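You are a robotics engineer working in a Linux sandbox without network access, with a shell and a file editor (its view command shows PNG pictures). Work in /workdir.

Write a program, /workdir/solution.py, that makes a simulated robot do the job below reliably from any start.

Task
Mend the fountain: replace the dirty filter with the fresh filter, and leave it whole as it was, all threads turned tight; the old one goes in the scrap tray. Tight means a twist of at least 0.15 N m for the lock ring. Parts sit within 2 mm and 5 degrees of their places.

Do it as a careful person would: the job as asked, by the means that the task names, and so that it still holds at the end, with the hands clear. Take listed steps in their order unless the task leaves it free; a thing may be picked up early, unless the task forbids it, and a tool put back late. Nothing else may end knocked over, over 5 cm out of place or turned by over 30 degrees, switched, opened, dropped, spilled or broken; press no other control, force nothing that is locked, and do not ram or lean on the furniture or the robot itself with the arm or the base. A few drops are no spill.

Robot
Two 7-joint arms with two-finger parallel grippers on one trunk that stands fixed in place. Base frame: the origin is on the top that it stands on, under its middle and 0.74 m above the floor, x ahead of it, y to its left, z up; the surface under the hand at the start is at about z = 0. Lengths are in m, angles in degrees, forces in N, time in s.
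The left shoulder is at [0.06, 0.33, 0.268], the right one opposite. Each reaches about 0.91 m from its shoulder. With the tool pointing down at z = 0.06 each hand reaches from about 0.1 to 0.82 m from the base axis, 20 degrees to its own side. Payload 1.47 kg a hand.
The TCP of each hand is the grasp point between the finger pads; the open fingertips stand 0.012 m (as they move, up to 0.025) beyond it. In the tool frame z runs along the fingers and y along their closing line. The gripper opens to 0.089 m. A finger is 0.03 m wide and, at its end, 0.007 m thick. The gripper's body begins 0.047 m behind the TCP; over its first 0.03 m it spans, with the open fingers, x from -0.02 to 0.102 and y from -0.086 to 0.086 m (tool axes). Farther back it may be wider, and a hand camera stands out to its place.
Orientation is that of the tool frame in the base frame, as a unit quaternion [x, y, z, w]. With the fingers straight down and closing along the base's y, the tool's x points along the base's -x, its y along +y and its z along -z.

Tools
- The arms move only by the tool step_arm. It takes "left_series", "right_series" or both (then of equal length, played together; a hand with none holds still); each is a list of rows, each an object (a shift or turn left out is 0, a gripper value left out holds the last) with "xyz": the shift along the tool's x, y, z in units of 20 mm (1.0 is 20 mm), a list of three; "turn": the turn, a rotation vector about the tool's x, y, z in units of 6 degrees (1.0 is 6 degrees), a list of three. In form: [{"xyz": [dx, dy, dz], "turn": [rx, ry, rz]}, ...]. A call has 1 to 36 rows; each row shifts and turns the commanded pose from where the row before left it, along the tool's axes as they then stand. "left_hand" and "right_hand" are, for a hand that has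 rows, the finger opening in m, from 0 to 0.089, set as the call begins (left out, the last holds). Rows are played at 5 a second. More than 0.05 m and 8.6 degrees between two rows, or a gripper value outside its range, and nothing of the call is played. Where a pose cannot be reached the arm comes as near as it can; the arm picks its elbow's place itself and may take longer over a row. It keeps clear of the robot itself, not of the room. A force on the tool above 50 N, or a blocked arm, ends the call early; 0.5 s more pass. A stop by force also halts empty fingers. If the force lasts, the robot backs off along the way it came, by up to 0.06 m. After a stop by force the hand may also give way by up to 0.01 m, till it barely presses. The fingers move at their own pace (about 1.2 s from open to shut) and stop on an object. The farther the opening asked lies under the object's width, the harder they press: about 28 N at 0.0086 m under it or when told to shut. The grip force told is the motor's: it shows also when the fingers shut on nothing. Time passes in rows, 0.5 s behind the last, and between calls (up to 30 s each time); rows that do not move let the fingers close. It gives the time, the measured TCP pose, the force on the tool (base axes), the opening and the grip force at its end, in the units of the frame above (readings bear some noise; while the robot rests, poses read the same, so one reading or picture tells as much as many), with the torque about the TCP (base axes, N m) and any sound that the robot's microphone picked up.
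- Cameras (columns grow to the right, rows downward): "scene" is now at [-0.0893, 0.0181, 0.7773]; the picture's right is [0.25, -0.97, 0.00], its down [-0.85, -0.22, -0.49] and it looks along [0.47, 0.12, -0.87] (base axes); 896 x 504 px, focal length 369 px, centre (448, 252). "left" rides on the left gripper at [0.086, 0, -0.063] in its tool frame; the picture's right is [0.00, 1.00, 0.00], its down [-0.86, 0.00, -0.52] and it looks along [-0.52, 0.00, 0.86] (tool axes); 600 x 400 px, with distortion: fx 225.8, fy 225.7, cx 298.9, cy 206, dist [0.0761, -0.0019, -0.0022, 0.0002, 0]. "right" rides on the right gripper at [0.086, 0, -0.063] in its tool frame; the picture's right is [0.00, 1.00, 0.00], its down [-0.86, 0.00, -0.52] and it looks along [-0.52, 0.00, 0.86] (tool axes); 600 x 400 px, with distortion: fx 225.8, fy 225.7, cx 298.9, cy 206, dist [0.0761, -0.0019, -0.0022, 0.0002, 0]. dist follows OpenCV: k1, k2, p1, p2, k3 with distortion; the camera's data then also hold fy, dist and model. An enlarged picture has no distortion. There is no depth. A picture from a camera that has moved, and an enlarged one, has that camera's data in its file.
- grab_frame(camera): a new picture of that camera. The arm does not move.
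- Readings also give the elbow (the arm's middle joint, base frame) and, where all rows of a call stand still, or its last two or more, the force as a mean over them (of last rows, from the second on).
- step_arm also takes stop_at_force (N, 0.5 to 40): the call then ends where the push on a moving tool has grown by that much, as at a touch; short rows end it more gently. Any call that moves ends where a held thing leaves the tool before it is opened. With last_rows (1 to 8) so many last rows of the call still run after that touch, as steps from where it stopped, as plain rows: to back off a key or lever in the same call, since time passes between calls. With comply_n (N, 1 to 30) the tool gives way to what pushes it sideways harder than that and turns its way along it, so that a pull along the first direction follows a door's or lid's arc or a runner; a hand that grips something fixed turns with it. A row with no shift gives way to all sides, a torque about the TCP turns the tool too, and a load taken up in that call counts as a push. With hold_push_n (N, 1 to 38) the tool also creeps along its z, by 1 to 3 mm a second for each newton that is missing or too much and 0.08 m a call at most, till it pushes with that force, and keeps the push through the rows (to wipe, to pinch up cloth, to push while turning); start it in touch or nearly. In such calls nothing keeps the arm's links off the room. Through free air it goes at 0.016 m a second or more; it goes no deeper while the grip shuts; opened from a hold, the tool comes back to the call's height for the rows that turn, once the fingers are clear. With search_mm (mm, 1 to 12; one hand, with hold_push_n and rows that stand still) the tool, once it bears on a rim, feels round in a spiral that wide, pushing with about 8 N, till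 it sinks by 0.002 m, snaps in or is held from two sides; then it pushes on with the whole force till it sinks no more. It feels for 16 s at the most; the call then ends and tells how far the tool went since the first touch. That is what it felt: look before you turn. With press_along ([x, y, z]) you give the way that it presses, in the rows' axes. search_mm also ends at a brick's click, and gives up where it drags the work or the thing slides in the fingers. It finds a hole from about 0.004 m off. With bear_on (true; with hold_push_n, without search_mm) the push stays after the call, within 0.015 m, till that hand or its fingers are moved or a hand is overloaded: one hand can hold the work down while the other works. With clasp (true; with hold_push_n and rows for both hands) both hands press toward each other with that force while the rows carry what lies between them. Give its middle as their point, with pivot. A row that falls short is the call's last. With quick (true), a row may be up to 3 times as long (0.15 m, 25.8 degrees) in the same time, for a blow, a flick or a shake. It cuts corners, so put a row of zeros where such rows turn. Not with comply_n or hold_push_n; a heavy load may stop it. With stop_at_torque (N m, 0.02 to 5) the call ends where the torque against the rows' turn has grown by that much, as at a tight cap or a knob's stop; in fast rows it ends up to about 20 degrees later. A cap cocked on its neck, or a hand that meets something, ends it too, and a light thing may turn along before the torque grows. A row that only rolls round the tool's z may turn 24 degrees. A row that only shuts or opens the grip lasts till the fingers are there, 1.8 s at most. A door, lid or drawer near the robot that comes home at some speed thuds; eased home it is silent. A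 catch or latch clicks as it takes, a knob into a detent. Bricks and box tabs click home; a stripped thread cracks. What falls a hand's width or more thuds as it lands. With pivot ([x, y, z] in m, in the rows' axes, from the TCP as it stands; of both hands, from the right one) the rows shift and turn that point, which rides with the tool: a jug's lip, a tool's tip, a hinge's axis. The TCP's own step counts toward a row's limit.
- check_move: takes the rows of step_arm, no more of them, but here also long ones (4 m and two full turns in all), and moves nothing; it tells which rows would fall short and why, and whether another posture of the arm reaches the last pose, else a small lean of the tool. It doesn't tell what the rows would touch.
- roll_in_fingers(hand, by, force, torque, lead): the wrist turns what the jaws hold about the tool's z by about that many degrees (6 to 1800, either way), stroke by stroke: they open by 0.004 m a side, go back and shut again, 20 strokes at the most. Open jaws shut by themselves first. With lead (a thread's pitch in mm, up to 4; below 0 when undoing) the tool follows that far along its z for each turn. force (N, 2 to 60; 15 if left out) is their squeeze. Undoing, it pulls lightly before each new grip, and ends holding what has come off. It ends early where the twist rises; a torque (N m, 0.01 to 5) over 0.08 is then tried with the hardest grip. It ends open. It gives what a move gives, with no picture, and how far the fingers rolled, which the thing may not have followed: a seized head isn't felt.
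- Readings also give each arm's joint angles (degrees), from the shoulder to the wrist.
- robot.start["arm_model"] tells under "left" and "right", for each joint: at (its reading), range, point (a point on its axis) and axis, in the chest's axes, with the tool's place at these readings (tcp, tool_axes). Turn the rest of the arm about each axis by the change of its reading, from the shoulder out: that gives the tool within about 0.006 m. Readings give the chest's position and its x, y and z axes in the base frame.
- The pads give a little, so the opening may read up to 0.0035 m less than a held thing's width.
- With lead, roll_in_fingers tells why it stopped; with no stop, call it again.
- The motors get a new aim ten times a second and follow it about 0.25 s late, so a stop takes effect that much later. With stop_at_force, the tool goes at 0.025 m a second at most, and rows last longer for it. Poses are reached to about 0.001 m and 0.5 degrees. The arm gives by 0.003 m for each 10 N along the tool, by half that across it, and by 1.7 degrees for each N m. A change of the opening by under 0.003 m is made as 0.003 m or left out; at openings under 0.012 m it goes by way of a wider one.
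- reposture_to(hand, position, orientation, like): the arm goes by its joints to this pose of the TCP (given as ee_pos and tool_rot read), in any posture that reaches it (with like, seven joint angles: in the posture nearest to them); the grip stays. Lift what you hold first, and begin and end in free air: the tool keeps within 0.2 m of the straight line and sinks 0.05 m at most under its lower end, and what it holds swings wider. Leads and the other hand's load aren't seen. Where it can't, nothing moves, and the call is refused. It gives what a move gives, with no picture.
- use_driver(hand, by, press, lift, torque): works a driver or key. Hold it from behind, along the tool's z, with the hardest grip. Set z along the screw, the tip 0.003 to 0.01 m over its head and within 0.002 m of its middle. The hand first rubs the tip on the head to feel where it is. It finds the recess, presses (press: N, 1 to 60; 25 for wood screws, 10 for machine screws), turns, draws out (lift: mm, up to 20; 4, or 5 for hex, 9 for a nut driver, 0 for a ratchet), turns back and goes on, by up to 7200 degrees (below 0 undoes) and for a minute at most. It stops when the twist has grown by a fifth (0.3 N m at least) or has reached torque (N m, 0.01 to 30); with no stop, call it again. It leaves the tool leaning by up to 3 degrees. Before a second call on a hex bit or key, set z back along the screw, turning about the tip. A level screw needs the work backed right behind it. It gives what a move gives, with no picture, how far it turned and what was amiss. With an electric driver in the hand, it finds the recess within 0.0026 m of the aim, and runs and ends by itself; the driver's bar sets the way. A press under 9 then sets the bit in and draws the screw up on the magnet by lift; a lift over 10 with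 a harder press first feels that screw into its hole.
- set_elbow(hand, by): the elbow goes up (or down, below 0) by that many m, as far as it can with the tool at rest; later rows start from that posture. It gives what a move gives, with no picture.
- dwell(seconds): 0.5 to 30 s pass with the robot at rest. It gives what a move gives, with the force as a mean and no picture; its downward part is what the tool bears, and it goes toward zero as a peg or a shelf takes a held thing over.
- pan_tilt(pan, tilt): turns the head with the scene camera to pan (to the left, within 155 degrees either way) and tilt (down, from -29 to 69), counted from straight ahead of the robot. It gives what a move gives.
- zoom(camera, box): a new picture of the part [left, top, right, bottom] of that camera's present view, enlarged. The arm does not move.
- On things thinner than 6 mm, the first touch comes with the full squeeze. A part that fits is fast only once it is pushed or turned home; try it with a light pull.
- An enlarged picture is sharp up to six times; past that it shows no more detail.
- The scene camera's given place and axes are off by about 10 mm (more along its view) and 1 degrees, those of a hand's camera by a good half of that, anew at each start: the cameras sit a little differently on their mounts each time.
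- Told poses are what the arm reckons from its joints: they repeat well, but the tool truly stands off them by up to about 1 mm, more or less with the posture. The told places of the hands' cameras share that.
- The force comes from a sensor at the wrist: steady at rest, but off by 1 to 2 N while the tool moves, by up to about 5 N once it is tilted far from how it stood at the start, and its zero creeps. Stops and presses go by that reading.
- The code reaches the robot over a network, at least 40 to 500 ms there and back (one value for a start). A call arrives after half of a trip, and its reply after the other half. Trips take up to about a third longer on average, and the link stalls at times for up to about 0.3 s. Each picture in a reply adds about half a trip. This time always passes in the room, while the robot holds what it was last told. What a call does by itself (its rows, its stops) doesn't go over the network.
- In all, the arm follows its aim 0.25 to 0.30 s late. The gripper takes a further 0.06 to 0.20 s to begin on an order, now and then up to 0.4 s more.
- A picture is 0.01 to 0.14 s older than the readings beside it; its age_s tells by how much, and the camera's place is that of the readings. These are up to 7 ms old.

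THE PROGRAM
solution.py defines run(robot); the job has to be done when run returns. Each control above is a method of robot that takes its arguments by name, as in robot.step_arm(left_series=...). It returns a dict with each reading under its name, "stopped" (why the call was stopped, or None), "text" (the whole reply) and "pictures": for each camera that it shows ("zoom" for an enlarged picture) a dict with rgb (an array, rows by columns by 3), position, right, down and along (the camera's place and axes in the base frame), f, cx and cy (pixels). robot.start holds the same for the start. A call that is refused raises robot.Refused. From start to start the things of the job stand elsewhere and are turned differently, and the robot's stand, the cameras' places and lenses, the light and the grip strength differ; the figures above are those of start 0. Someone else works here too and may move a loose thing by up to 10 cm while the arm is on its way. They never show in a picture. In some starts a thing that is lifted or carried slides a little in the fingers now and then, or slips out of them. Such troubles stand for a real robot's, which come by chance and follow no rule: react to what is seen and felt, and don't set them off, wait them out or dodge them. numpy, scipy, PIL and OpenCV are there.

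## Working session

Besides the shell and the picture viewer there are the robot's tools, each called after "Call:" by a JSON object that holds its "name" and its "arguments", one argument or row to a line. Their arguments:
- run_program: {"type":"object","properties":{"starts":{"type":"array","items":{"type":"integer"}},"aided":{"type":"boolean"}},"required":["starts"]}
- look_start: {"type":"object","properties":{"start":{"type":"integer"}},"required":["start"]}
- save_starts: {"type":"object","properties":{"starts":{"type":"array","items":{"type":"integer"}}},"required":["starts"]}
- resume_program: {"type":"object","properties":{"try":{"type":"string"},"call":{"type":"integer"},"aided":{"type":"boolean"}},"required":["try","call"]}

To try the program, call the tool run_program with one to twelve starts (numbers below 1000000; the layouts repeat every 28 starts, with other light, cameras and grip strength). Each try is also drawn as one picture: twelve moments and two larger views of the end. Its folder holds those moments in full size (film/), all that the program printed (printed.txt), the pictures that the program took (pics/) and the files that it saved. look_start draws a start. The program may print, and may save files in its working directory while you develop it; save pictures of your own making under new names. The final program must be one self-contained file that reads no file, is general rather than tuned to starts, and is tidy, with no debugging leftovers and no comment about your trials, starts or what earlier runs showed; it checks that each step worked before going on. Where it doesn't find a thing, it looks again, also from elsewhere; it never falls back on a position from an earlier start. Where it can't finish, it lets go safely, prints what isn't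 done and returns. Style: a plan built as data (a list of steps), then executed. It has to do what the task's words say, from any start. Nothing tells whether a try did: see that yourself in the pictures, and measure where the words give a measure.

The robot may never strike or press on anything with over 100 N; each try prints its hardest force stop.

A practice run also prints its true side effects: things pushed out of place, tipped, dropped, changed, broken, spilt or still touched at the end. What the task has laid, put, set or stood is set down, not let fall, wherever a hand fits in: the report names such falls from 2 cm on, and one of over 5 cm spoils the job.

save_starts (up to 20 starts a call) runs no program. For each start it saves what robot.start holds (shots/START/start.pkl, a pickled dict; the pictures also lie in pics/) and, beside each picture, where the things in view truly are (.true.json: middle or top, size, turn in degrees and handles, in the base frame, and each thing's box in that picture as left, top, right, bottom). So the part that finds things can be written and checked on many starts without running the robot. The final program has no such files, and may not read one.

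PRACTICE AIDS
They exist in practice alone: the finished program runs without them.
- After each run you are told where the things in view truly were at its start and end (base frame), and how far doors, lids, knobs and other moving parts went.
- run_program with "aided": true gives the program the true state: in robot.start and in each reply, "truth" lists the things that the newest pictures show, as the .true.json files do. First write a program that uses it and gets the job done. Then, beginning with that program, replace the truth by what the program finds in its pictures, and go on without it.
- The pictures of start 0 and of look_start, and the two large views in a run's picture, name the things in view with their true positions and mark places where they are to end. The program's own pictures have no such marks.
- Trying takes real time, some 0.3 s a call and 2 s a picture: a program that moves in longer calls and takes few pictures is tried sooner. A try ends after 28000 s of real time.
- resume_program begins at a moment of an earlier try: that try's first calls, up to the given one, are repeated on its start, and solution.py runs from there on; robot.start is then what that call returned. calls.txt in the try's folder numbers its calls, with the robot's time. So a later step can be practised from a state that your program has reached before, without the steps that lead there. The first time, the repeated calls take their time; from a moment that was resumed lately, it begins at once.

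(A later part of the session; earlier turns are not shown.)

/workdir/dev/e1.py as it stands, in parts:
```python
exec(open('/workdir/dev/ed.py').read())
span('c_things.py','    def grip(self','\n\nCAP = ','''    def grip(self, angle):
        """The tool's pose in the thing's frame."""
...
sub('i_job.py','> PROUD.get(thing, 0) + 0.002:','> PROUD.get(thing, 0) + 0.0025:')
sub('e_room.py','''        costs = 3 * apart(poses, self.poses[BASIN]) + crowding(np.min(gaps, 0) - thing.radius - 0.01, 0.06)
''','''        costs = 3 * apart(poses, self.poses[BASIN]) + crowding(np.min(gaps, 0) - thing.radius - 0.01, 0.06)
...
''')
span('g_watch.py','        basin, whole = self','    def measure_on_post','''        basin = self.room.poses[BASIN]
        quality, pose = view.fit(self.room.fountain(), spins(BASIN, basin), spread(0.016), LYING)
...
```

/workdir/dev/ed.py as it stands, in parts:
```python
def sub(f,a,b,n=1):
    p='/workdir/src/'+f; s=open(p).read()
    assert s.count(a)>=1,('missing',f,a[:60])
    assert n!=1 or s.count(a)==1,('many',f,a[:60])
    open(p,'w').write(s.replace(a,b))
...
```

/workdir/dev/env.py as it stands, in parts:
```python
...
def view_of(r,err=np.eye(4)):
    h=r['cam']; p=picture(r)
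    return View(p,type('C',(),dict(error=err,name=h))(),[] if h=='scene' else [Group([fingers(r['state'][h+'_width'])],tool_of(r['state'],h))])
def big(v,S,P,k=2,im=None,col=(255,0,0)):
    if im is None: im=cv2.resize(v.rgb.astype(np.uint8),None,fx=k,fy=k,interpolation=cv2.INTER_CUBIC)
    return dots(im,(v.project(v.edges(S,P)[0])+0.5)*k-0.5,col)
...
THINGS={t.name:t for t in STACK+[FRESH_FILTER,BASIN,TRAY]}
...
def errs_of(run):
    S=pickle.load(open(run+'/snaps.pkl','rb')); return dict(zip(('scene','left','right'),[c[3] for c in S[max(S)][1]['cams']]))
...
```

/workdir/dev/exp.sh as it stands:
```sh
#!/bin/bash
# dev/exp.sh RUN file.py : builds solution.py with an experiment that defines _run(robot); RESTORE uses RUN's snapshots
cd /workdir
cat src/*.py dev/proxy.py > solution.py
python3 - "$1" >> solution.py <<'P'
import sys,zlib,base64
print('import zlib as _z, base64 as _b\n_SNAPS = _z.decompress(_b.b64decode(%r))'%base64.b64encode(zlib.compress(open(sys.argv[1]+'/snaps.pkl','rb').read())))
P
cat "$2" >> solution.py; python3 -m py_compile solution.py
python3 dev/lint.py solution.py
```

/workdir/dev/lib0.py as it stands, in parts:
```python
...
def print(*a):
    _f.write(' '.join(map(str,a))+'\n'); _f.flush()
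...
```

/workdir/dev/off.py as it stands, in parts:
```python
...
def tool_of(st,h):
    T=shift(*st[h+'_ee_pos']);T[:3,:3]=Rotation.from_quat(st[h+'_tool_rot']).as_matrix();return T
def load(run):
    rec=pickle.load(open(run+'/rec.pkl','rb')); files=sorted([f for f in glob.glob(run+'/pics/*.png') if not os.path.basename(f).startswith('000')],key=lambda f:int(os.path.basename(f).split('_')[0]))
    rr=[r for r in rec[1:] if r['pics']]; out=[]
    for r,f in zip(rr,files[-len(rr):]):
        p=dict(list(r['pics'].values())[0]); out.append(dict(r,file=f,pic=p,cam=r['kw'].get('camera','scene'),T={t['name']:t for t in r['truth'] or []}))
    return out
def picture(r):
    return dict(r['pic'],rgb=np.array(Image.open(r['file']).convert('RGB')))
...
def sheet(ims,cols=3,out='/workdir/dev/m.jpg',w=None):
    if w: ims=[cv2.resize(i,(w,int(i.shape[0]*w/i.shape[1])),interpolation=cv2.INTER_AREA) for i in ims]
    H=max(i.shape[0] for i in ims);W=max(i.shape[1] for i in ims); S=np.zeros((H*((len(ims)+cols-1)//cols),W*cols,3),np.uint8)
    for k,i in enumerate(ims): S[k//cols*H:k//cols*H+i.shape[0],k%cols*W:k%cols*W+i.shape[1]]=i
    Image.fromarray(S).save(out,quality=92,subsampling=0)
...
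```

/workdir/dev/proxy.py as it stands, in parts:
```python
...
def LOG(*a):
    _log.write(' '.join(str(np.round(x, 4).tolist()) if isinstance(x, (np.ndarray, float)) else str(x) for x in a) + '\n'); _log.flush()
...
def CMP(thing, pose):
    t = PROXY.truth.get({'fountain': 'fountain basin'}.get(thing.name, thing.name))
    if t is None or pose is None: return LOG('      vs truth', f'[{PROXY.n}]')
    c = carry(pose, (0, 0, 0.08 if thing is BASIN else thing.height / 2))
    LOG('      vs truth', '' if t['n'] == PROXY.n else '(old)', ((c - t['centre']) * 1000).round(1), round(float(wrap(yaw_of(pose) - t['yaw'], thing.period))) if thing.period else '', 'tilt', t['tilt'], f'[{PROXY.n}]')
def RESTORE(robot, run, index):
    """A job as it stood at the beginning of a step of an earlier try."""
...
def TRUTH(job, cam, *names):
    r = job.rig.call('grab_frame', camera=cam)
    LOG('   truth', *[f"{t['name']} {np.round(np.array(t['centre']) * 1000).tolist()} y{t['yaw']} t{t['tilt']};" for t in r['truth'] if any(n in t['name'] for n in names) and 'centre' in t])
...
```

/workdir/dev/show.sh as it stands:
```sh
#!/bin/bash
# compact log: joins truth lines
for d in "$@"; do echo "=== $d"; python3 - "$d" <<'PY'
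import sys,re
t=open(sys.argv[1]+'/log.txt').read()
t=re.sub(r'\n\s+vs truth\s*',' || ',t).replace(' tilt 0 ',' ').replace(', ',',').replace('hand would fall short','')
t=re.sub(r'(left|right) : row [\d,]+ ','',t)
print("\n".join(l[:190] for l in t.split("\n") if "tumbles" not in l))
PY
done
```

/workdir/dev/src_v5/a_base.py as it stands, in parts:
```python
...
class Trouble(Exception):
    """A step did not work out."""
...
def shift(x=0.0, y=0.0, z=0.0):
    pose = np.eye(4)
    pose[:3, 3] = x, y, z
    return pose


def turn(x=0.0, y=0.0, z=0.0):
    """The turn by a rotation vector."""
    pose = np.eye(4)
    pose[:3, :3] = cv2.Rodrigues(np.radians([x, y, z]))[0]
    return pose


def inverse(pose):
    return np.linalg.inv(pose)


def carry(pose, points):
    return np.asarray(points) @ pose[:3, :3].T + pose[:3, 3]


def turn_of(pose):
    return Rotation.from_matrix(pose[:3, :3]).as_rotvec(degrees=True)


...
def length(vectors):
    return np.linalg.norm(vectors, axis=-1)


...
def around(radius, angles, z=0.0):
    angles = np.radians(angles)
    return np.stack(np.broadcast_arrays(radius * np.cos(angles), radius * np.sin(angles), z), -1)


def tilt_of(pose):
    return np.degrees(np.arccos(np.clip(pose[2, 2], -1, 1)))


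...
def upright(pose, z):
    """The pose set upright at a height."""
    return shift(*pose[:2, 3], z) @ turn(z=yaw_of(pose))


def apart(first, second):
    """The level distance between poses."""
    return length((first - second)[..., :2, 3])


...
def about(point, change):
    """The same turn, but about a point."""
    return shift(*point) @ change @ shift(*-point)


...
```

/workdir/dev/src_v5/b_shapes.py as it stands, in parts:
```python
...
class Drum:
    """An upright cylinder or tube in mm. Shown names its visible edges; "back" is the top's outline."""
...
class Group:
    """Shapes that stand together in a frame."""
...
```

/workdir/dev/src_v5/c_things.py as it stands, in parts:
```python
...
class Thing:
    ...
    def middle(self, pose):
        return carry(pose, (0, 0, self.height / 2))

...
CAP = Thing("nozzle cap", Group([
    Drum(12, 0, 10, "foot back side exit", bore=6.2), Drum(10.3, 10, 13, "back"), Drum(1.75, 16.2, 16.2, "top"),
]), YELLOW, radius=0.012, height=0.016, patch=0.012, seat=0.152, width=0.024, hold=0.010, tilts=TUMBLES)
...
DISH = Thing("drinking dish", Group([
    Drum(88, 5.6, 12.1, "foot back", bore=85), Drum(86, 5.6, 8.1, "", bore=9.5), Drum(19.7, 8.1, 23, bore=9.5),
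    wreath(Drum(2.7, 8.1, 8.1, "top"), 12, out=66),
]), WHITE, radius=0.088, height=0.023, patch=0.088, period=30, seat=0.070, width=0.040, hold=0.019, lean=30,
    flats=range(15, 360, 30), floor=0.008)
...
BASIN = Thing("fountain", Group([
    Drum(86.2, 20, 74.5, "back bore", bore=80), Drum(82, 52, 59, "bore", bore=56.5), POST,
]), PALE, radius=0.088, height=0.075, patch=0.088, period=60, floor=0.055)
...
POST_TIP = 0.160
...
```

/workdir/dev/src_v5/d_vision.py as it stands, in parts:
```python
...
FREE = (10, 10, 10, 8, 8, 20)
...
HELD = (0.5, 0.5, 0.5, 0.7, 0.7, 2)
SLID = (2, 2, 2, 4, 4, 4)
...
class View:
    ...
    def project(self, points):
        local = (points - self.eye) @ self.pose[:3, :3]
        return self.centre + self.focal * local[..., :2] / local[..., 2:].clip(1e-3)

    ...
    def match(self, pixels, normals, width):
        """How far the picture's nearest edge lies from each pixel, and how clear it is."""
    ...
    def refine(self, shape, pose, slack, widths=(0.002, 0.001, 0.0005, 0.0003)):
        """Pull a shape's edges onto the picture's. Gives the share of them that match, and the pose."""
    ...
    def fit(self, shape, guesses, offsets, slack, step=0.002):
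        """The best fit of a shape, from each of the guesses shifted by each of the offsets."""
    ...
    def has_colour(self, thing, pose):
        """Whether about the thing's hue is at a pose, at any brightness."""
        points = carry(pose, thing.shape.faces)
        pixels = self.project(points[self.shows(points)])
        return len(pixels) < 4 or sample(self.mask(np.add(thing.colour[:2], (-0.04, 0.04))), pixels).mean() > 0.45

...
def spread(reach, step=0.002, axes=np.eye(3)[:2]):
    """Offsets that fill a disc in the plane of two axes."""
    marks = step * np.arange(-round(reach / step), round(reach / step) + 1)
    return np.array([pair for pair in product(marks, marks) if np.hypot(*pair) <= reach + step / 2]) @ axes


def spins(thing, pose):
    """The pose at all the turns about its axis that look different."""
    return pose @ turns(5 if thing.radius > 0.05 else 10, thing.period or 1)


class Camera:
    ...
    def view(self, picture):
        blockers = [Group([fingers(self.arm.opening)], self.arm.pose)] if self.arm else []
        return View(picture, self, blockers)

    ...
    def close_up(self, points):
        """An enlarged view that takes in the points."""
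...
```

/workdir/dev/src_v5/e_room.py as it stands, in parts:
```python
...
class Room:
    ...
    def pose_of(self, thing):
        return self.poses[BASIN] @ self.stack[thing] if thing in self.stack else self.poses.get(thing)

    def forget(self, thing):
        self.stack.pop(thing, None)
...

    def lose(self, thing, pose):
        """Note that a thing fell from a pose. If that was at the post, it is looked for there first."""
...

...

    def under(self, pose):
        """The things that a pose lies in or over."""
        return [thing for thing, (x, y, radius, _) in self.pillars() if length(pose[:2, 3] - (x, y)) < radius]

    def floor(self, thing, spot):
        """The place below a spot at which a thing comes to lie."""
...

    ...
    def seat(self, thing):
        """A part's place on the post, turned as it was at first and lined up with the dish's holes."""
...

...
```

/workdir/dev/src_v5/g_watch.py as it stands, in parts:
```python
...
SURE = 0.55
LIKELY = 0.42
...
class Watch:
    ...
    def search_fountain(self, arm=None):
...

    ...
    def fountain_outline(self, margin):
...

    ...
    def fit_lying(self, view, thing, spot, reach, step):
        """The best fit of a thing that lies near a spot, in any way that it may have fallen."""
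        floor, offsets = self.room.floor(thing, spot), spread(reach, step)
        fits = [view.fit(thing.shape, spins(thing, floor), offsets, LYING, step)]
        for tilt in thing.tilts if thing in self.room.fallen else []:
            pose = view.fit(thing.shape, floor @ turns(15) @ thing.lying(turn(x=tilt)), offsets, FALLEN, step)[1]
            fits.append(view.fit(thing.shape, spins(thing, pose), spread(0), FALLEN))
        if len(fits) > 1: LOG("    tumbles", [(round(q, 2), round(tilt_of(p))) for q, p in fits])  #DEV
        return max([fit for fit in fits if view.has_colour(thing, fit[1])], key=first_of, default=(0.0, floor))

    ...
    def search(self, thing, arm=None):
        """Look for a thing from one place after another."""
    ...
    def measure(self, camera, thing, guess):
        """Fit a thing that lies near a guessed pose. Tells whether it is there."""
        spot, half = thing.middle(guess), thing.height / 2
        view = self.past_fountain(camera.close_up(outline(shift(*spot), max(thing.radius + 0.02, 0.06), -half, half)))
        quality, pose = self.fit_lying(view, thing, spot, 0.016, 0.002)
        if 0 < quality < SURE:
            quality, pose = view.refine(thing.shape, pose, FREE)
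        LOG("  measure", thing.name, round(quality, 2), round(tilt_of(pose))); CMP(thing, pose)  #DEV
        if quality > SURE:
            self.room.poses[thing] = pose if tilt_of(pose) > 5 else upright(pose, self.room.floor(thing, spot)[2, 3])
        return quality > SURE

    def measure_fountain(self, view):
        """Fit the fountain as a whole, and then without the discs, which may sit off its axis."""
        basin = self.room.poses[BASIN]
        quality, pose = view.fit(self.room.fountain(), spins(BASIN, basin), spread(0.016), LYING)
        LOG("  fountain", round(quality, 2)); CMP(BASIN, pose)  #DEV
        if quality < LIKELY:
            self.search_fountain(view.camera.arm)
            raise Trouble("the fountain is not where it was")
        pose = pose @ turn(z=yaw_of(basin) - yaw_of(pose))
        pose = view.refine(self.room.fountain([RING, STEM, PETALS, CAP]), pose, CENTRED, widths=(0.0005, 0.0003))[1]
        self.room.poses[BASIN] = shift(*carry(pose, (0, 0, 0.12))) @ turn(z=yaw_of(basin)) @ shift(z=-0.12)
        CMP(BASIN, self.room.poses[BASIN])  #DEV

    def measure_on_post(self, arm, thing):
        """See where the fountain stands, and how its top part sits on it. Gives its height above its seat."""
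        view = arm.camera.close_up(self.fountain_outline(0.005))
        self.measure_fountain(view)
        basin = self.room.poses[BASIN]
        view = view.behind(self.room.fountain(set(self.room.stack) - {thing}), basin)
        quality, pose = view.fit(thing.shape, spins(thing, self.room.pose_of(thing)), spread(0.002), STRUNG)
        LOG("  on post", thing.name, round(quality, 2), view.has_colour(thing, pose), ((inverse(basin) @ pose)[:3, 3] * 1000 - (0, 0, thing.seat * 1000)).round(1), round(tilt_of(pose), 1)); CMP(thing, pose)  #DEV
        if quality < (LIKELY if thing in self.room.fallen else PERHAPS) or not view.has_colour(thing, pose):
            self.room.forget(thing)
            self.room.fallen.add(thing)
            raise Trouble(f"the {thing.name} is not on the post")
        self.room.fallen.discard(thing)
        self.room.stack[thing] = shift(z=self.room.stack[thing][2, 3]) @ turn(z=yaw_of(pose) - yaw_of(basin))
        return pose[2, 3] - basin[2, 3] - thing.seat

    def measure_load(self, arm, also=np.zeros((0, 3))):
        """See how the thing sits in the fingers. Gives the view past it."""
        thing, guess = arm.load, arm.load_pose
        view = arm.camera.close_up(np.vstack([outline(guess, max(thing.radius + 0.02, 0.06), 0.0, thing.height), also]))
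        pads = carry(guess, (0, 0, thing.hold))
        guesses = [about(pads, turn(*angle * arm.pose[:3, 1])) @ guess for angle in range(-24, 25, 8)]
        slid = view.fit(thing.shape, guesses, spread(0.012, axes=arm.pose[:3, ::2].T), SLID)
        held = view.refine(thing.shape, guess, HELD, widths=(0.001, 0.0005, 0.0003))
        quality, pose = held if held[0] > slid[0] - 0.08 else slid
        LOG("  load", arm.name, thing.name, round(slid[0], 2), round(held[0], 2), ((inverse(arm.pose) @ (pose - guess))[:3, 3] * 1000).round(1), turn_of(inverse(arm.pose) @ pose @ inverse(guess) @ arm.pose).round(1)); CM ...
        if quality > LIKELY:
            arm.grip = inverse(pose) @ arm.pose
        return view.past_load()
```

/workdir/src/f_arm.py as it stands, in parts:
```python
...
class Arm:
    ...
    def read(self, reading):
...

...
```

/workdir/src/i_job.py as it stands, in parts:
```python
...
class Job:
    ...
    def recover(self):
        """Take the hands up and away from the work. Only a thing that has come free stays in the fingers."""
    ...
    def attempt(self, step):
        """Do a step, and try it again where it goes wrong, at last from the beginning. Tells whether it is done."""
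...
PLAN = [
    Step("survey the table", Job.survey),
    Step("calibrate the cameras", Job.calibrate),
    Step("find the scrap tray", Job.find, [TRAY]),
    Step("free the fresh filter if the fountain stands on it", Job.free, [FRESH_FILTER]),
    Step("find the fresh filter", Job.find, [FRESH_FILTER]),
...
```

```bash
cd /workdir && cat > dev/loads.py <<'E'
import re,sys,glob,numpy as np
rows=[]
for run in sys.argv[1:]:
    L=open(run+'/log.txt').read().split('\n')
    for i,l in enumerate(L):
        m=re.match(r'  load (\w+) (\w+ \w+) ([\d.]+) ([\d.]+) (\[.*?\]) (\[.*?\])',l)
        if m:
            t=re.search(r'(\[[-\d., ]+,[-\d., ]+\]).*tilt (\S+) \[(\d+)\]',L[i+1])
            if t: rows.append((run[5:],m[2],float(m[3]),float(m[4]),np.array(eval(m[5])),np.array(eval(m[6])),np.array(eval(t[1])),t[2],t[3],'old' in L[i+1]))
for name in sorted({r[1] for r in rows}):
    R=[r for r in rows if r[1]==name and not r[9]]
    print(name,len(R),'held',np.percentile([r[3] for r in R],[5,50,95]).round(2),'slid-held',np.percentile([r[2]-r[3] for r in R],[5,50,95]).round(2),'err',np.percentile([np.hypot(*r[6][:2]) for r in R],[50,95]).round(1))
    for r in R:
        if np.linalg.norm(r[4])>2.5 or np.linalg.norm(r[5][:2])>5 or np.linalg.norm(r[6])>3: print('   ',r[0],*r[2:9])
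E
python3 dev/loads.py runs/04[3478]_start* runs/035_start*
```

```text
dirty filter 40 held [0.46 0.6  0.68] slid-held [-0.02  0.05  0.24] err [1.2 1.9]
    047_start67 0.63 0.18 [2.4 0.2 2.4] [-0.3  1.1 -0.4] [-1.  -0.7  1.4] 1 240
    048_start81 0.62 0.16 [3.2 0.1 2.1] [-0.4  0.3 -0.1] [-1.  -0.6  0.8] 0 268
drinking dish 86 held [0.21 0.76 0.82] slid-held [-0.01  0.01  0.53] err [0.7 1.4]
    043_start10 0.75 0.28 [ 1.5 -0.1  3.1] [0.2 0.7 0. ] [0.  0.5 1.2] 0 312
    043_start20 0.69 0.14 [ 2.3 -0.5  5.5] [-0.2  1.8 -0.3] [-0.1 -0.2  0.2] 1 250
    044_start52 0.77 0.15 [ 2.7 -0.2  4.8] [-0.2  0.6 -0.2] [-0.   0.1  0.1] 0 274
    044_start57 0.76 0.12 [ 2.4 -0.5  5.2] [-0.   0.7 -0.7] [ 0.5 -0.3  0.2] 1 222
    044_start61 0.8 0.11 [2.2 1.  4.8] [-0.3  0.8 -0.1] [ 0.3 -1.3  1.4] 0 240
    035_start10 0.81 0.19 [ 2.4 -0.3  4. ] [-0.1  0.8 -0. ] [-0.3  0.3  0.4] 1 251
flower stem 85 held [0.58 0.69 0.77] slid-held [-0.02  0.02  0.09] err [0.7 1.6]
    044_start56 0.62 0.28 [-2.6 -0.8 -1. ] [ 0.3  0.2 -1.3] [-0.8  2.  -2.2] 0 371
    044_start56 0.67 0.63 [-0.   0.1 -0.3] [ 0.2  0.2 -0.2] [-0.5  2.5 -2. ] 1 376
    047_start73 0.65 0.28 [-1.1  0.2 -2.6] [-0.4  0.5  1.2] [-1.  -0.3 -0.1] 0 376
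fresh filter 58 held [0.22 0.52 0.59] slid-held [-0.01  0.06  0.39] err [1.4 2.7]
    044_start62 0.6 0.26 [0.3 1.1 2.5] [ 0.2  0.8 -0.1] [-2.2  1.6  0.3] 0 260
    044_start62 0.57 0.44 [ 0.  -0.5 -2.5] [-0.4  0.5 -0. ] [-1.   0.2  0.7] 1 264
    047_start67 0.54 0.11 [ 3.8 -0.3  2.1] [ 0.4 -0.3 -0.6] [-1.1  0.6  1.5] 1 286
    047_start67 0.49 0.1 [2.5 0.1 3.2] [0.2 0.3 0.1] [-1.1  1.1  1.5] 1 289
    047_start69 0.62 0.24 [ 3.  -0.4  1. ] [-0.4 -1.2 -0.4] [-0.4 -0.5 -0.1] 2 345
    048_start81 0.62 0.09 [3.1 1.  3.1] [ 0.1  0.9 -0.4] [-1.5  0.3  0.8] 0 287
    035_start14 0.57 0.42 [-1.5 -0.3  3.1] [0.1 0.5 0.5] [-3.   1.3 -1.4] 0 223
    035_start14 0.57 0.55 [ 0.1  0.1 -0.1] [ 0.1 -0.1  0.1] [-2.7  1.3 -1. ] 1 226
    035_start18 0.64 0.25 [ 2.4 -0.1  2.2] [-0.  -1.  -0.2] [-2.   0.3 -0.2] 2 227
lock ring 107 held [0.35 0.63 0.73] slid-held [-0.05  0.01  0.1 ] err [  0.5 106.7]
    044_start61 0.63 0.55 [-4.1  0.2  1.1] [ 0.1 -4.   0. ] [-2.6  2.5 -1.6] 0 224
    047_start69 0.85 0.07 [-0.1 -0.3 -4.5] [-0.  -0.5  0. ] [-0.3 -0.1 -0. ] 0 233
    048_start81 0.67 0.59 [-3.9  0.1  3.2] [ 0.3 -4.   0. ] [-1.8  2.6 -1.4] 0 340
    048_start83 0.45 0.46 [0.2 0.1 0.2] [ 0.  -0.1 -0. ] [117.2 -96.6 -22.2] 0 249
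    048_start83 0.5 0.46 [ 0.  -0.1 -0. ] [-0.  -0.1 -0. ] [116.5 -96.8 -22.7] 0 257
    048_start83 0.46 0.46 [0.1 0.1 0.1] [ 0.1 -0.2  0. ] [117.  -97.7 -21.5] 0 262
    048_start83 0.49 0.42 [ 0.   0.1 -0.1] [ 0.1 -0.1  0. ] [116.2 -96.3 -22.4] 0 270
    048_start83 0.47 0.41 [-0.3  0.  -0.4] [-0.   0.2 -0. ] [116.8 -96.6 -21. ] 0 275
    048_start83 0.48 0.38 [-6.6  0.6  3.5] [-0.5 -7.  -0. ] [116.  -91.4 -26. ] 0 283
    035_start17 0.69 0.07 [-1.1  0.1 -2.3] [-0.2 -1.3 -0. ] [-1.1  0.2 -0.4] 0 170
    035_start32 0.47 0.39 [12.3 -0.4  8.3] [0.1 7.1 0. ] [ 7.2  8.2 -9.6] 0 303
nozzle cap 102 held [0.33 0.66 0.82] slid-held [-0.04  0.08  0.47] err [0.8 2.7]
    043_start10 0.83 0.41 [ 1.7  0.5 -3.2] [ 0.3 -0.9 -0. ] [ 1.1 -1.4  3.1] 0 147
    044_start49 0.79 0.58 [ 1.5  0.3 -2.2] [-0.1 -0.8  0. ] [ 0.2 -0.5  1.5] 0 123
    044_start52 0.73 0.19 [ 1.3  0.6 -3.2] [-0.2 -0.6  0. ] [1.5 0.8 1.4] 0 106
    044_start55 0.8 0.52 [ 1.2 -0.5 -2.3] [-0.1 -0.7 -0. ] [ 1.9 -0.2  2. ] 0 109
    044_start57 0.78 0.6 [ 1.7  0.1 -2.1] [-0.  -0.9  0. ] [-0.  -0.7  0.9] 0 107
    044_start61 0.8 0.19 [ 1.2  0.3 -3.4] [ 0.  -0.8 -0. ] [ 0.1 -1.3  3. ] 0 135
    044_start62 0.83 0.63 [ 1.3 -0.6 -2.3] [ 0.1 -0.9 -0. ] [-0.7  1.9  2.3] 0 106
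    044_start63 0.61 0.45 [-0.7  0.3 -2.4] [  0.5 -17.    0.1] [ 0.7 -1.3  0.2] 0 106
    047_start65 0.67 0.55 [ 1.5 -0.3 -2.3] [ 0.2 -0.9 -0. ] [ 1.4 -0.2  1.4] 0 109
    047_start70 0.85 0.53 [ 1.7  0.1 -3.3] [ 0.1 -0.9 -0. ] [ 0.9 -1.4  2.5] 0 109
    047_start73 0.79 0.64 [ 1.3 -0.1 -2.3] [ 0.3 -0.7 -0. ] [-0.   1.5  1.4] 0 109
    047_start74 0.76 0.6 [ 1.3  0.1 -2.4] [-0.1 -0.9 -0. ] [1.1 0.2 0.9] 0 109
    048_start76 0.73 0.14 [ 1.2 -0.   2.3] [ 0.1  0.2 -0. ] [ 1.9 -1.5  3.6] 1 428
    048_start78 0.64 0.55 [ 1.2 -0.3 -4.8] [ -0.1 -23.1  -0. ] [2.4 3.6 3. ] 0 108
    048_start78 0.8 0.6 [0.2 0.  1.2] [ 0.3 18.2  0.1] [0.5 0.4 2.9] 23 116
    048_start80 0.72 0.57 [ 2.5  0.3 -3.7] [ 0.1 -0.6  0. ] [2.  1.8 2.8] 0 109
    048_start81 0.86 0.58 [ 2.5  0.1 -3.6] [-0.3 -0.4  0. ] [1.7 2.7 3.7] 0 111
    048_start82 0.75 0.59 [ 2.8  0.3 -3.6] [ 0.3 -0.5  0. ] [ 0.6 -2.3  3.7] 0 152
    048_start83 0.79 0.58 [ 2.7  0.3 -3.5] [-0.  -0.3  0. ] [ 2.7 -1.2  2.7] 0 111
    035_start10 0.79 0.14 [ 2.7 -0.  -7.5] [ 0.2 -0.5 -0. ] [ 3.2 -2.7  3.6] 0 144
    035_start14 0.83 0.69 [ 1.8 -0.2 -1.8] [-0.1 -1.  -0. ] [ 1.9 -0.5  0.2] 0 86
    035_start15 0.79 0.36 [ 1.4  0.  -3.6] [ 0.2 -0.6  0. ] [ 1.2 -1.2  2.9] 0 86
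    035_start18 0.83 0.62 [ 1.9 -0.2 -3.6] [ 0.  -5.1  0. ] [1.2 1.7 2.7] 1 85
    035_start22 0.75 0.57 [ 1.3  0.1 -2.5] [ 0.2 -0.7 -0. ] [1.1 0.8 0.7] 0 84
    035_start38 0.79 0.67 [ 3.   0.6 -1.9] [ 0.3 -0.1  0. ] [ 1.5 -2.4  2.5] 0 385
    035_start38 0.74 0.58 [-1.2 -0.5 -0. ] [0.1 0.1 0. ] [ 1.4 -1.6  2.4] 1 388
petal ring 93 held [0.68 0.76 0.83] slid-held [-0.01  0.01  0.04] err [0.6 1.1]
```

```bash
cd /workdir && cat dev/off.py | head -40; cat > dev/capfit.py <<'E'
exec(open('/workdir/dev/env.py').read())
import re,sys,glob
def loads(name,runs):
    out=[]
    for run in runs:
        L=open(run+'/log.txt').read().split('\n'); R=None
        for i,l in enumerate(L):
            if l.startswith('  load') and name in l and 'old' not in L[i+1] and ('tilt 0 ' in L[i+1] or 'tilt 1 ' in L[i+1]):
                n=int(re.findall(r'\[(\d+)\]',L[i+1])[-1]); R=R or load(run); r=R[n]
                t=[t for t in r['truth'] if t['name']==name][0]; th=THINGS[name]
                out.append((run,n,view_of(r,errs_of(run)[r['cam']]),shift(*t['centre'])@turn(z=t['yaw'])@shift(z=-th.height/2),tool_of(r['state'],r['cam'])))
    return out
E
python3 - <<'E'
exec(open('/workdir/dev/capfit.py').read())
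D=loads('nozzle cap',['runs/048_start78','runs/048_start81','runs/047_start70'])
ims=[]
for run,n,v,P,T in D[:4]:
    P=v.refine(CAP.shape,P,HELD,widths=(0.001,0.0005,0.0003))[1]
    im=big(v,CAP.shape,P,4); c=((v.project(CAP.middle(P))+.5)*4).astype(int); h=int(4*v.focal*0.022/length(P[:3,3]-v.eye))
    ims.append(cv2.resize(im[c[1]-h:c[1]+h,c[0]-h:c[0]+h],(400,400)))
cv2.imwrite('dev/m.jpg',np.hstack(ims)[...,::-1])
E
```

```text
import sys,pickle,glob,json,os
from PIL import Image
np.set_printoptions(precision=2,suppress=True,linewidth=170)
MOUNT=np.eye(4); MOUNT[:3]=np.transpose([[0,1,0],[-0.8563,0,-0.5165],[-0.5165,0,0.8563],[0.086,0,-0.063]])
def tool_of(st,h):
    T=shift(*st[h+'_ee_pos']);T[:3,:3]=Rotation.from_quat(st[h+'_tool_rot']).as_matrix();return T
def load(run):
    rec=pickle.load(open(run+'/rec.pkl','rb')); files=sorted([f for f in glob.glob(run+'/pics/*.png') if not os.path.basename(f).startswith('000')],key=lambda f:int(os.path.basename(f).split('_')[0]))
    rr=[r for r in rec[1:] if r['pics']]; out=[]
    for r,f in zip(rr,files[-len(rr):]):
        p=dict(list(r['pics'].values())[0]); out.append(dict(r,file=f,pic=p,cam=r['kw'].get('camera','scene'),T={t['name']:t for t in r['truth'] or []}))
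    return out
def picture(r):
    return dict(r['pic'],rgb=np.array(Image.open(r['file']).convert('RGB')))
def picfile(f):
    return dict(json.load(open(f[:-4]+'.json')),rgb=np.array(Image.open(f).convert('RGB')))
def sheet(ims,cols=3,out='/workdir/dev/m.jpg',w=None):
    if w: ims=[cv2.resize(i,(w,int(i.shape[0]*w/i.shape[1])),interpolation=cv2.INTER_AREA) for i in ims]
    H=max(i.shape[0] for i in ims);W=max(i.shape[1] for i in ims); S=np.zeros((H*((len(ims)+cols-1)//cols),W*cols,3),np.uint8)
    for k,i in enumerate(ims): S[k//cols*H:k//cols*H+i.shape[0],k%cols*W:k%cols*W+i.shape[1]]=i
    Image.fromarray(S).save(out,quality=92,subsampling=0)
def dots(im,px,col=(255,0,0)):
    for u,v in px: cv2.circle(im,(int(round(u)),int(round(v))),1,col,-1)
    return im

def big(v,S,P,k=2,blockers=()):
    im=cv2.resize(v.rgb,None,fx=k,fy=k,interpolation=cv2.INTER_CUBIC)
    return dots(im,(v.project(visible_edges(v,S,P,blockers)[0])+0.5)*k-0.5)Traceback (most recent call last):
  File "<stdin>", line 2, in <module>
  File "<string>", line 9, in loads
IndexError: list index out of range
```

View /workdir/dev/m.jpg

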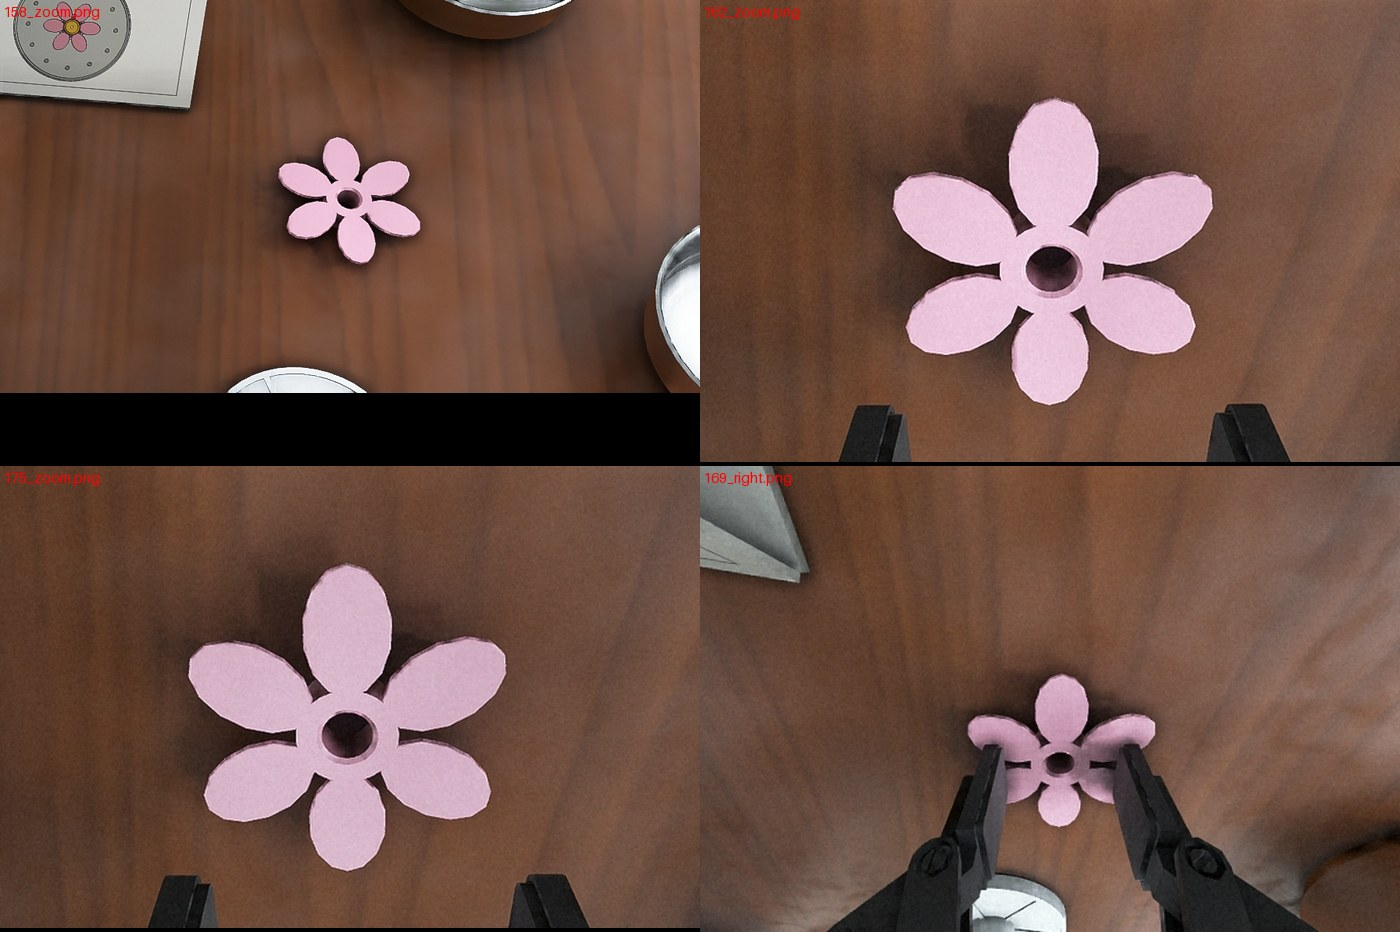

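```bash
cd /workdir && sed -i 's/R=R or load(run); r=R\[n\]/R=R or {r["n"]:r for r in load(run)}; r=R[n]/' dev/capfit.py && python3 - <<'E'
exec(open('/workdir/dev/capfit.py').read())
D=loads('nozzle cap',['runs/048_start78','runs/048_start81','runs/047_start70'])
ims=[]
for run,n,v,P,T in D[:4]:
    P=v.refine(CAP.shape,P,HELD,widths=(0.001,0.0005,0.0003))[1]
    im=big(v,CAP.shape,P,4); c=((v.project(CAP.middle(P))+.5)*4).astype(int); h=int(4*v.focal*0.022/length(P[:3,3]-v.eye))
    ims.append(cv2.resize(im[c[1]-h:c[1]+h,c[0]-h:c[0]+h],(400,400)))
cv2.imwrite('dev/cap.jpg',np.hstack(ims)[...,::-1])
E
```

```text
(no output)
```

View /workdir/dev/cap.jpg

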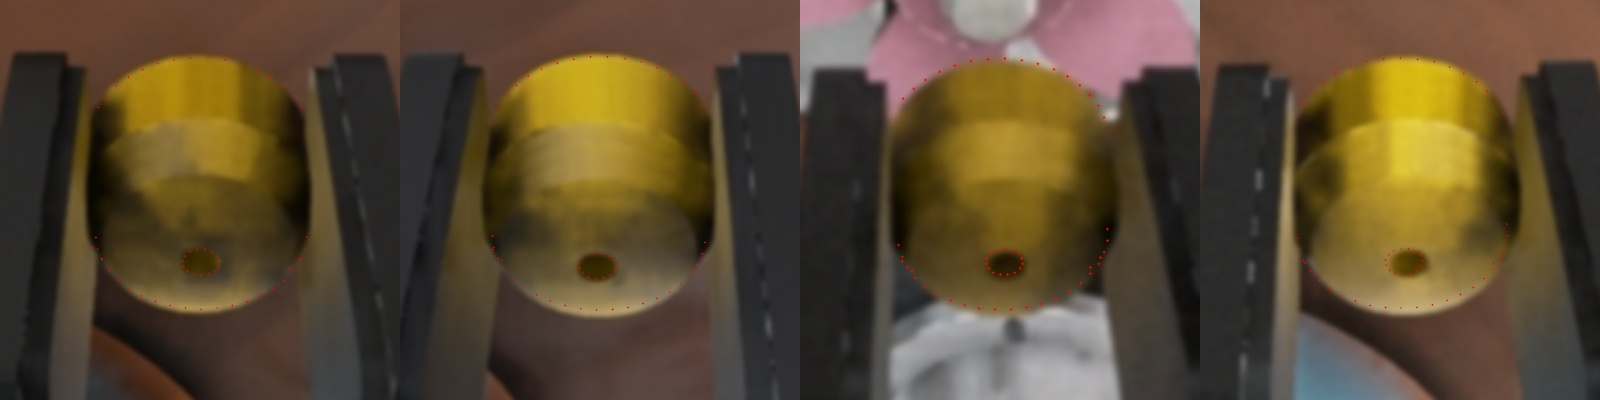

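```bash
cd /workdir && python3 - <<'E'
exec(open('/workdir/dev/capfit.py').read())
D=loads('nozzle cap',sorted(glob.glob('runs/04[47]_start*')))
print(len(D))
for r1,r2,z2,zt in [(12,10.3,13,16.2),(12,10.3,13.6,16.2),(12,10.3,14,16.2),(12,10.2,14,16),(12,10.6,13.3,16.2),(12,10.8,13,16.2),(12,10.5,13.7,16.2),(12.1,10.5,13.5,16.2),(12,10.5,13.5,16),(12,10,14.4,16.2)]:
    S=Group([Drum(r1, 0, 10, "foot back side exit", bore=6.2), Drum(r2, 10, z2, "back"), Drum(1.75, zt, zt, "top")])
    H=[];E=[]
    for run,n,v,P,T in D:
        q,Q=v.refine(S,P,HELD,widths=(0.001,0.0005,0.0003)); q2,Q2=v.refine(S,Q,(10,10,10,4,4,4),widths=(0.0005,0.0003,0.0003)); H.append((q,q2))
        E.append([*(inverse(T)@(Q2-P))[:3,3]*1000,turn_of(inverse(T)@Q2@inverse(P)@T)[1]])
    print(r1,r2,z2,zt,np.median(H,0),np.median(E,0),np.std(E,0))
E
```

```text
53
12 10.3 13 16.2 [0.71 0.77] [ 0.31 -0.07 -0.69 -0.8 ] [0.52 0.48 0.72 0.36]
12 10.3 13.6 16.2 [0.75 0.78] [-0.31 -0.06  0.21  0.3 ] [0.51 0.46 0.72 0.23]
12 10.3 14 16.2 [0.7  0.77] [-0.73 -0.07  0.92  1.03] [0.52 0.45 0.73 0.23]
12 10.2 14 16 [0.69 0.76] [-0.51 -0.08  0.61  1.31] [0.54 0.46 0.75 0.24]
12 10.6 13.3 16.2 [0.76 0.78] [-0.37 -0.06  0.21  0.24] [0.52 0.47 0.74 0.26]
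12 10.8 13 16.2 [0.75 0.79] [-0.26 -0.07  0.12 -0.  ] [0.53 0.47 0.75 0.29]
12 10.5 13.7 16.2 [0.72 0.78] [-0.69 -0.08  0.7   0.81] [0.53 0.46 0.74 0.22]
12.1 10.5 13.5 16.2 [0.73 0.79] [-0.78 -0.06  0.72  0.37] [0.52 0.47 0.74 0.24]
12 10.5 13.5 16 [0.71 0.77] [-0.3  -0.06  0.22  0.89] [0.54 0.47 0.74 0.23]
12 10 14.4 16.2 [0.68 0.78] [-0.84 -0.06  1.12  1.25] [0.5  0.45 0.71 0.24]
```

```bash
cd /workdir && python3 - <<'E'
exec(open('/workdir/dev/capfit.py').read())
D=loads('nozzle cap',sorted(glob.glob('runs/04[478]_start*')))
print(len(D))
for r1,r2,z2,sh in [(12,10.3,13,"foot back side exit"),(12,10.75,13,"foot back side exit"),(12,10.75,13,"foot top side exit"),(12.1,10.8,13,"foot top side exit")]:
    S=Group([Drum(r1, 0, 10, sh, bore=6.2), Drum(r2, 10, z2, "back"), Drum(1.75, 16.2, 16.2, "top")])
    H=[];E=[];W=[]
    for run,n,v,P,T in D:
        pads=carry(P,(0,0,CAP.hold)); guesses=[about(pads,turn(*a*T[:3,1]))@P for a in range(-24,25,8)]
        slid=v.fit(S,guesses,spread(0.012,axes=T[:3,::2].T),SLID); held=v.refine(S,P,HELD,widths=(0.001,0.0005,0.0003))
        H.append((held[0],slid[0])); E.append(length((slid[1]-P)[:3,3])*1000); W.append(held[0]<=slid[0]-0.08)
    E=np.array(E);W=np.array(W)
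    print(r1,r2,z2,sh,np.percentile(H,[5,50],axis=0).ravel(),'slid err',np.percentile(E,[50,90,100]),'wins',W.sum(),E[W].round(1))
E
```

```text
71
12 10.3 13 foot back side exit [0.44 0.55 0.71 0.76] slid err [ 2.14  2.89 14.24] wins 24 [ 0.9  2.3  2.5  2.6  2.4  2.4  3.5  2.8  1.4  0.6  0.8 11.8  2.3  2.4  2.5  1.6  2.5  2.2  2.5  2.2  4.4  1.7 12.4  2.5]
12 10.75 13 foot back side exit [0.58 0.66 0.75 0.79] slid err [ 1.63  2.61 13.24] wins 13 [ 2.7  2.6  1.8  1.5 13.2  2.6  2.1  0.6  1.6  2.6  2.6  3.2  2.6]
12 10.75 13 foot top side exit [0.51 0.51 0.65 0.69] slid err [ 1.42  3.41 10.39] wins 16 [ 2.5  2.4  2.6  3.4  0.5  0.8 10.3  0.5  2.5  2.4  2.3  2.5  1.6  1.1  2.4  1.8]
12.1 10.8 13 foot top side exit [0.48 0.55 0.66 0.68] slid err [ 1.76  3.24 10.76] wins 13 [0.8 3.2 0.4 3.8 2.7 2.3 2.2 2.7 0.7 1.7 2.5 0.8 2.6]
```

```bash
cd /workdir && cat > dev/e2.py <<'E'
exec(open('/workdir/dev/ed.py').read())
sub('c_things.py','Drum(10.3, 10, 13, "back")','Drum(10.8, 10, 13, "back")')
sub('g_watch.py','slid[0] - 0.08','slid[0] - 0.15')
sub('g_watch.py','''            self.room.poses[thing] = pose if tilt_of(pose) > 5 else upright(pose, self.room.floor(thing, spot)[2, 3])''',
'''            leans = np.radians(tilt_of(pose)) * thing.radius > 0.002
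            self.room.poses[thing] = pose if leans else upright(pose, self.room.floor(thing, spot)[2, 3])''')
sub('g_watch.py','''        return max([fit for fit in fits if view.has_colour(thing, fit[1])], key=first_of, default=(0.0, floor))''',
'''        fits = [fit for fit in fits if view.has_colour(thing, fit[1]) and not self.room.on_other_hub(thing, fit[1])]
        return max(fits, key=first_of, default=(0.0, floor))''')
sub('e_room.py','''    def under(self, pose):''','''    def on_other_hub(self, thing, pose):
        return any(apart(self.pose_of(other), shift(*thing.middle(pose))) < 0.02
                   for other in [*self.poses, *self.stack] if other.width and other is not thing)

    def under(self, pose):''')
E
python3 dev/e2.py; dev/show.sh runs/048_start78 | sed -n '/12 put back/,$p' | cut -c1-150 | head -14; python3 - <<'E'
exec(open('/workdir/dev/env.py').read())
R=load('runs/048_start78'); L=open('runs/048_start78/log.txt').read()
import re
n=int(re.findall(r'TROUBLE \[(\d+)\] the drinking dish slipped',L)[-1])
R=[r for r in R if r['n']>n and r['name']=='zoom'][:3]
sheet([picture(r)['rgb'] for r in R],3,w=500)
E
```

```text
[354] t=818.6 12 put back the drinking dish
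  holds drinking dish [('r',0.5,135)] 17
  measure drinking dish 0.94 0 || [-0.4,1.0,0.6] 0 [357]
  seized 0.0384 [0.4,0.2,1.0] [-0.3,0.1,0.9]
  STOPPED [365] stopped in row 20 (right hand): the held thing left the tool; the commanded pose is now the measured one
TROUBLE [365] the drinking dish slipped out of the fingers popthudthud
  holds drinking dish [('r',0.0,-144)] 18
  fountain 0.11 || [9.2,-7.1,0.5] 6 [370]
  sight right 0.03 [0.1645,-0.4995,-0.0052] 14.4 || [-22.3,-559.5,0.3] -6 [372]
  sight right 0.07 [-0.2892,-0.487,-0.0024] 16.6 || [-478.2,-539.9,2.3] -5 [373]
  sight right 0.07 [-0.0443,0.1752,0.0018] 9.5 || [-259.0,97.5,8.7] 1 [374]
  sight scene 0.33 [0.2103,0.0697,-0.0248] 3.8 || [1.0,-0.5,-16.9] -5 [380]
  sight scene 0.05 [-0.15,-0.114,-0.0179] 12.8 || [-342.2,-197.3,-11.9] -4 [381]
  sight scene 0.06 [-0.1873,0.0777,-0.0051] 5.0 || [-390.8,14.7,2.6] -1 [382]
```

View /workdir/dev/m.jpg

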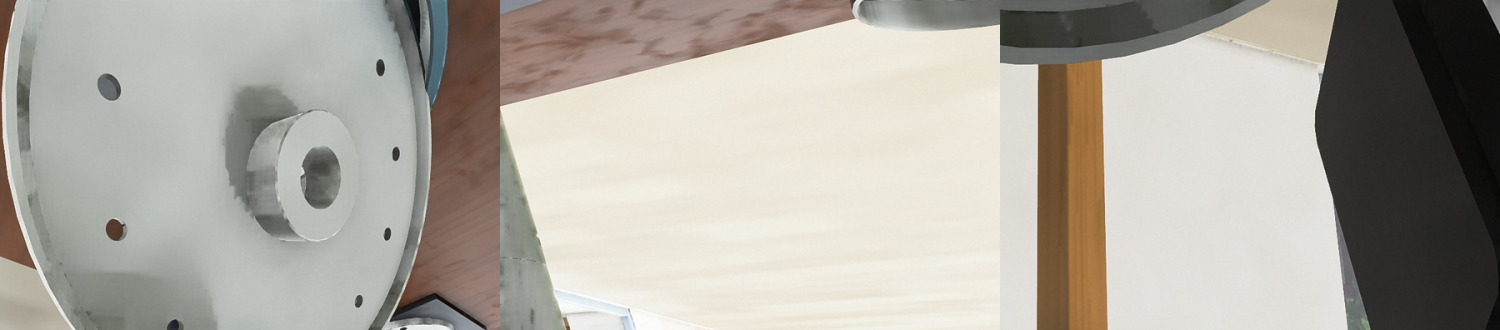

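```bash
cd /workdir && cat > dev/e2.py <<'E'
exec(open('/workdir/dev/ed.py').read())
sub('g_watch.py','''        if quality < LIKELY:
            self.search_fountain(view.camera.arm)
            raise Trouble("the fountain is not where it was")''','''        if quality < LIKELY:
            for thing in self.room.fallen & set(self.room.stack):
                self.room.forget(thing)
            self.search_fountain(view.camera.arm)
            raise Trouble("the fountain is not as it was")''')
sub('g_watch.py','''    def measure_on_post(self, arm, thing):
        """See where the fountain stands, and how its top part sits on it. Gives its height above its seat."""
        view = arm.camera.close_up(self.fountain_outline(0.005))
''','''    def hangs_on_tip(self, view, thing):
        basin = self.room.poses[BASIN]
        tips = [turn(*around(tilt, angle)) for tilt, angle in product((10, 20, 30), range(0, 360, 20))]
        pose = view.fit(thing.shape, basin @ shift(z=POST_TIP) @ tips @ shift(z=-0.01), spread(0.008), FREE)[1]
        quality, pose = view.fit(thing.shape, spins(thing, pose), spread(0), FREE)
        hangs = quality > SURE and pose[2, 3] > basin[2, 3] + thing.seat + 0.012
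        LOG("  on tip", thing.name, round(quality, 2), hangs, ((pose - basin)[:3, 3] * 1000).round(1), round(tilt_of(pose))); CMP(thing, pose)  #DEV
        if hangs:
            self.room.stack[thing] = inverse(basin) @ pose
        return hangs

    def measure_on_post(self, arm, thing):
        """See where the fountain stands, and how its top part sits on it. Gives its height above its seat."""
        view = arm.camera.close_up(self.fountain_outline(0.005))
        if thing in self.room.fallen and self.hangs_on_tip(view, thing):
            return self.room.stack[thing][2, 3] - thing.seat
''')
E
python3 dev/e2.py; cat > dev/x.py <<'E'
def _run(robot):
    job = RESTORE(robot, None, 12); room = job.room
    room.lose(DISH, room.poses[BASIN])
    job.recover()
    LOG('ok', job.attempt(PLAN[12]))
    TRUTH(job, 'scene', 'drinking', 'basin')
E
dev/exp.sh runs/048_start78 dev/x.py
```

```text
NO MEMBER other width 669
```

Call:
{"name": "resume_program", "arguments": {
  "try": "048_start78",
  "call": 365,
  "aided": true
}}

```text
start 78: the program ran to its end; ended at 1262 s after 319 calls; force stops 0; side effects: none; picture: runs/049_start78/film.png
truly, at the start (base frame, m): fountain basin middle [0.204, 0.071, 0.072], turned -129.0 degrees; drinking dish middle [0.204, 0.071, 0.074], turned -129.0 degrees; fresh filter middle [0.197, -0.265, 0.003], turned -87.0 degrees; flower stem middle [0.204, 0.071, 0.114], turned -129.0 degrees; petal ring middle [0.204, 0.071, 0.136], turned -129.0 degrees; lock ring middle [0.204, 0.071, 0.092], turned -129.0 degrees; nozzle cap middle [0.204, 0.071, 0.153], turned -129.0 degrees; scrap top [0.269, 0.339, -0.004], turned -91.0 degrees; fountain leaflet middle [0.564, 0.077, 0.125], turned -103.0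 degrees; scrap tray middle [0.269, 0.339, 0.003], turned -91.0 degrees
truly, at the end (base frame, m): fountain basin middle [0.204, 0.07, 0.072], turned -116.0 degrees; drinking dish middle [0.229, 0.065, 0.129], turned 108.0 degrees; fresh filter middle [0.205, 0.07, 0.055], turned -57.0 degrees; flower stem middle [0.36, 0.1, 0.007], turned -135.0 degrees; petal ring middle [0.39, -0.29, -0.001], turned -135.0 degrees; lock ring middle [0.45, -0.2, -0.001], turned -93.0 degrees; nozzle cap middle [0.389, 0.189, 0.0], turned -119.0 degrees; dirty filter middle [0.27, 0.338, 0.007], turned 149.0 degrees; scrap top [0.269, 0.339, -0.004], turned -91.0 degrees; clay flowerpot middle [0.35, 0.587, 0.045], turned -91.0 degrees
put back the drinking dish: the fountain is not as it was
put back the drinking dish: the drinking dish is not to be seen
put back the drinking dish: the drinking dish is not to be seen
put back the drinking dish: the drinking dish is not to be seen
put back the drinking dish: the drinking dish is not to be seen
put back the drinking dish: the drinking dish is not to be seen
```

```bash
cd /workdir && dev/show.sh runs/049_start78 | cut -c1-170 | head -50
```

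```text
=== runs/049_start78
  holds drinking dish [('r',0.0,-144)] 18
  on tip drinking dish 0.14 False [4.5,-3.9,151.4] 21 || [-20.4,4.0,26.1] 0 tilt 57 [5]
  fountain 0.13 || [6.8,-6.4,0.7] -9 [5]
  sight right 0.05 [-0.304,-0.2039,-0.0024] 14.0 || [-491.3,-283.7,3.2] -5 [7]
  sight right 0.02 [0.1655,-0.4941,-0.0057] 13.9 || [-21.8,-573.6,-0.0] -5 [8]
  sight right 0.03 [-0.2783,-0.4574,-0.0028] 15.4 || [-461.5,-523.3,2.4] -4 [9]
  sight scene 0.56 [0.2069,0.0696,-0.01] 0.9 || [1.7,-0.1,-2.1] -12 [15]
TROUBLE [15] the fountain is not as it was popthudthud
  search drinking dish scene 0.16
  search drinking dish scene 0.0
  search drinking dish left 0.14
  search drinking dish left 0.0
  search drinking dish left 0.15
  search drinking dish right 0.0
  search drinking dish right 0.24
  search drinking dish right 0.23
TROUBLE [76] the drinking dish is not to be seen popthudthud
  search drinking dish scene 0.23
  search drinking dish scene 0.0
  search drinking dish left 0.14
  search drinking dish left 0.0
  search drinking dish left 0.16
  search drinking dish right 0.26
  search drinking dish right 0.29
  search drinking dish right 0.19
TROUBLE [137] the drinking dish is not to be seen popthudthud
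  search drinking dish scene 0.23
  search drinking dish scene 0.0
  search drinking dish left 0.13
  search drinking dish left 0.0
  search drinking dish left 0.16
  search drinking dish right 0.0
  search drinking dish right 0.33
  measure drinking dish 0.22 12 || [-15.2,21.0,-49.5] -4 tilt 57 [184]
  search drinking dish right 0.23
TROUBLE [198] the drinking dish is not to be seen popthudthud
  search drinking dish scene 0.21
  search drinking dish scene 0.0
  search drinking dish left 0.14
  search drinking dish left 0.0
  search drinking dish left 0.15
  search drinking dish right 0.0
  search drinking dish right 0.27
  search drinking dish right 0.2
TROUBLE [257] the drinking dish is not to be seen popthudthud
  search drinking dish scene 0.2
  search drinking dish scene 0.0
  search drinking dish left 0.17
  search drinking dish left 0.0
```

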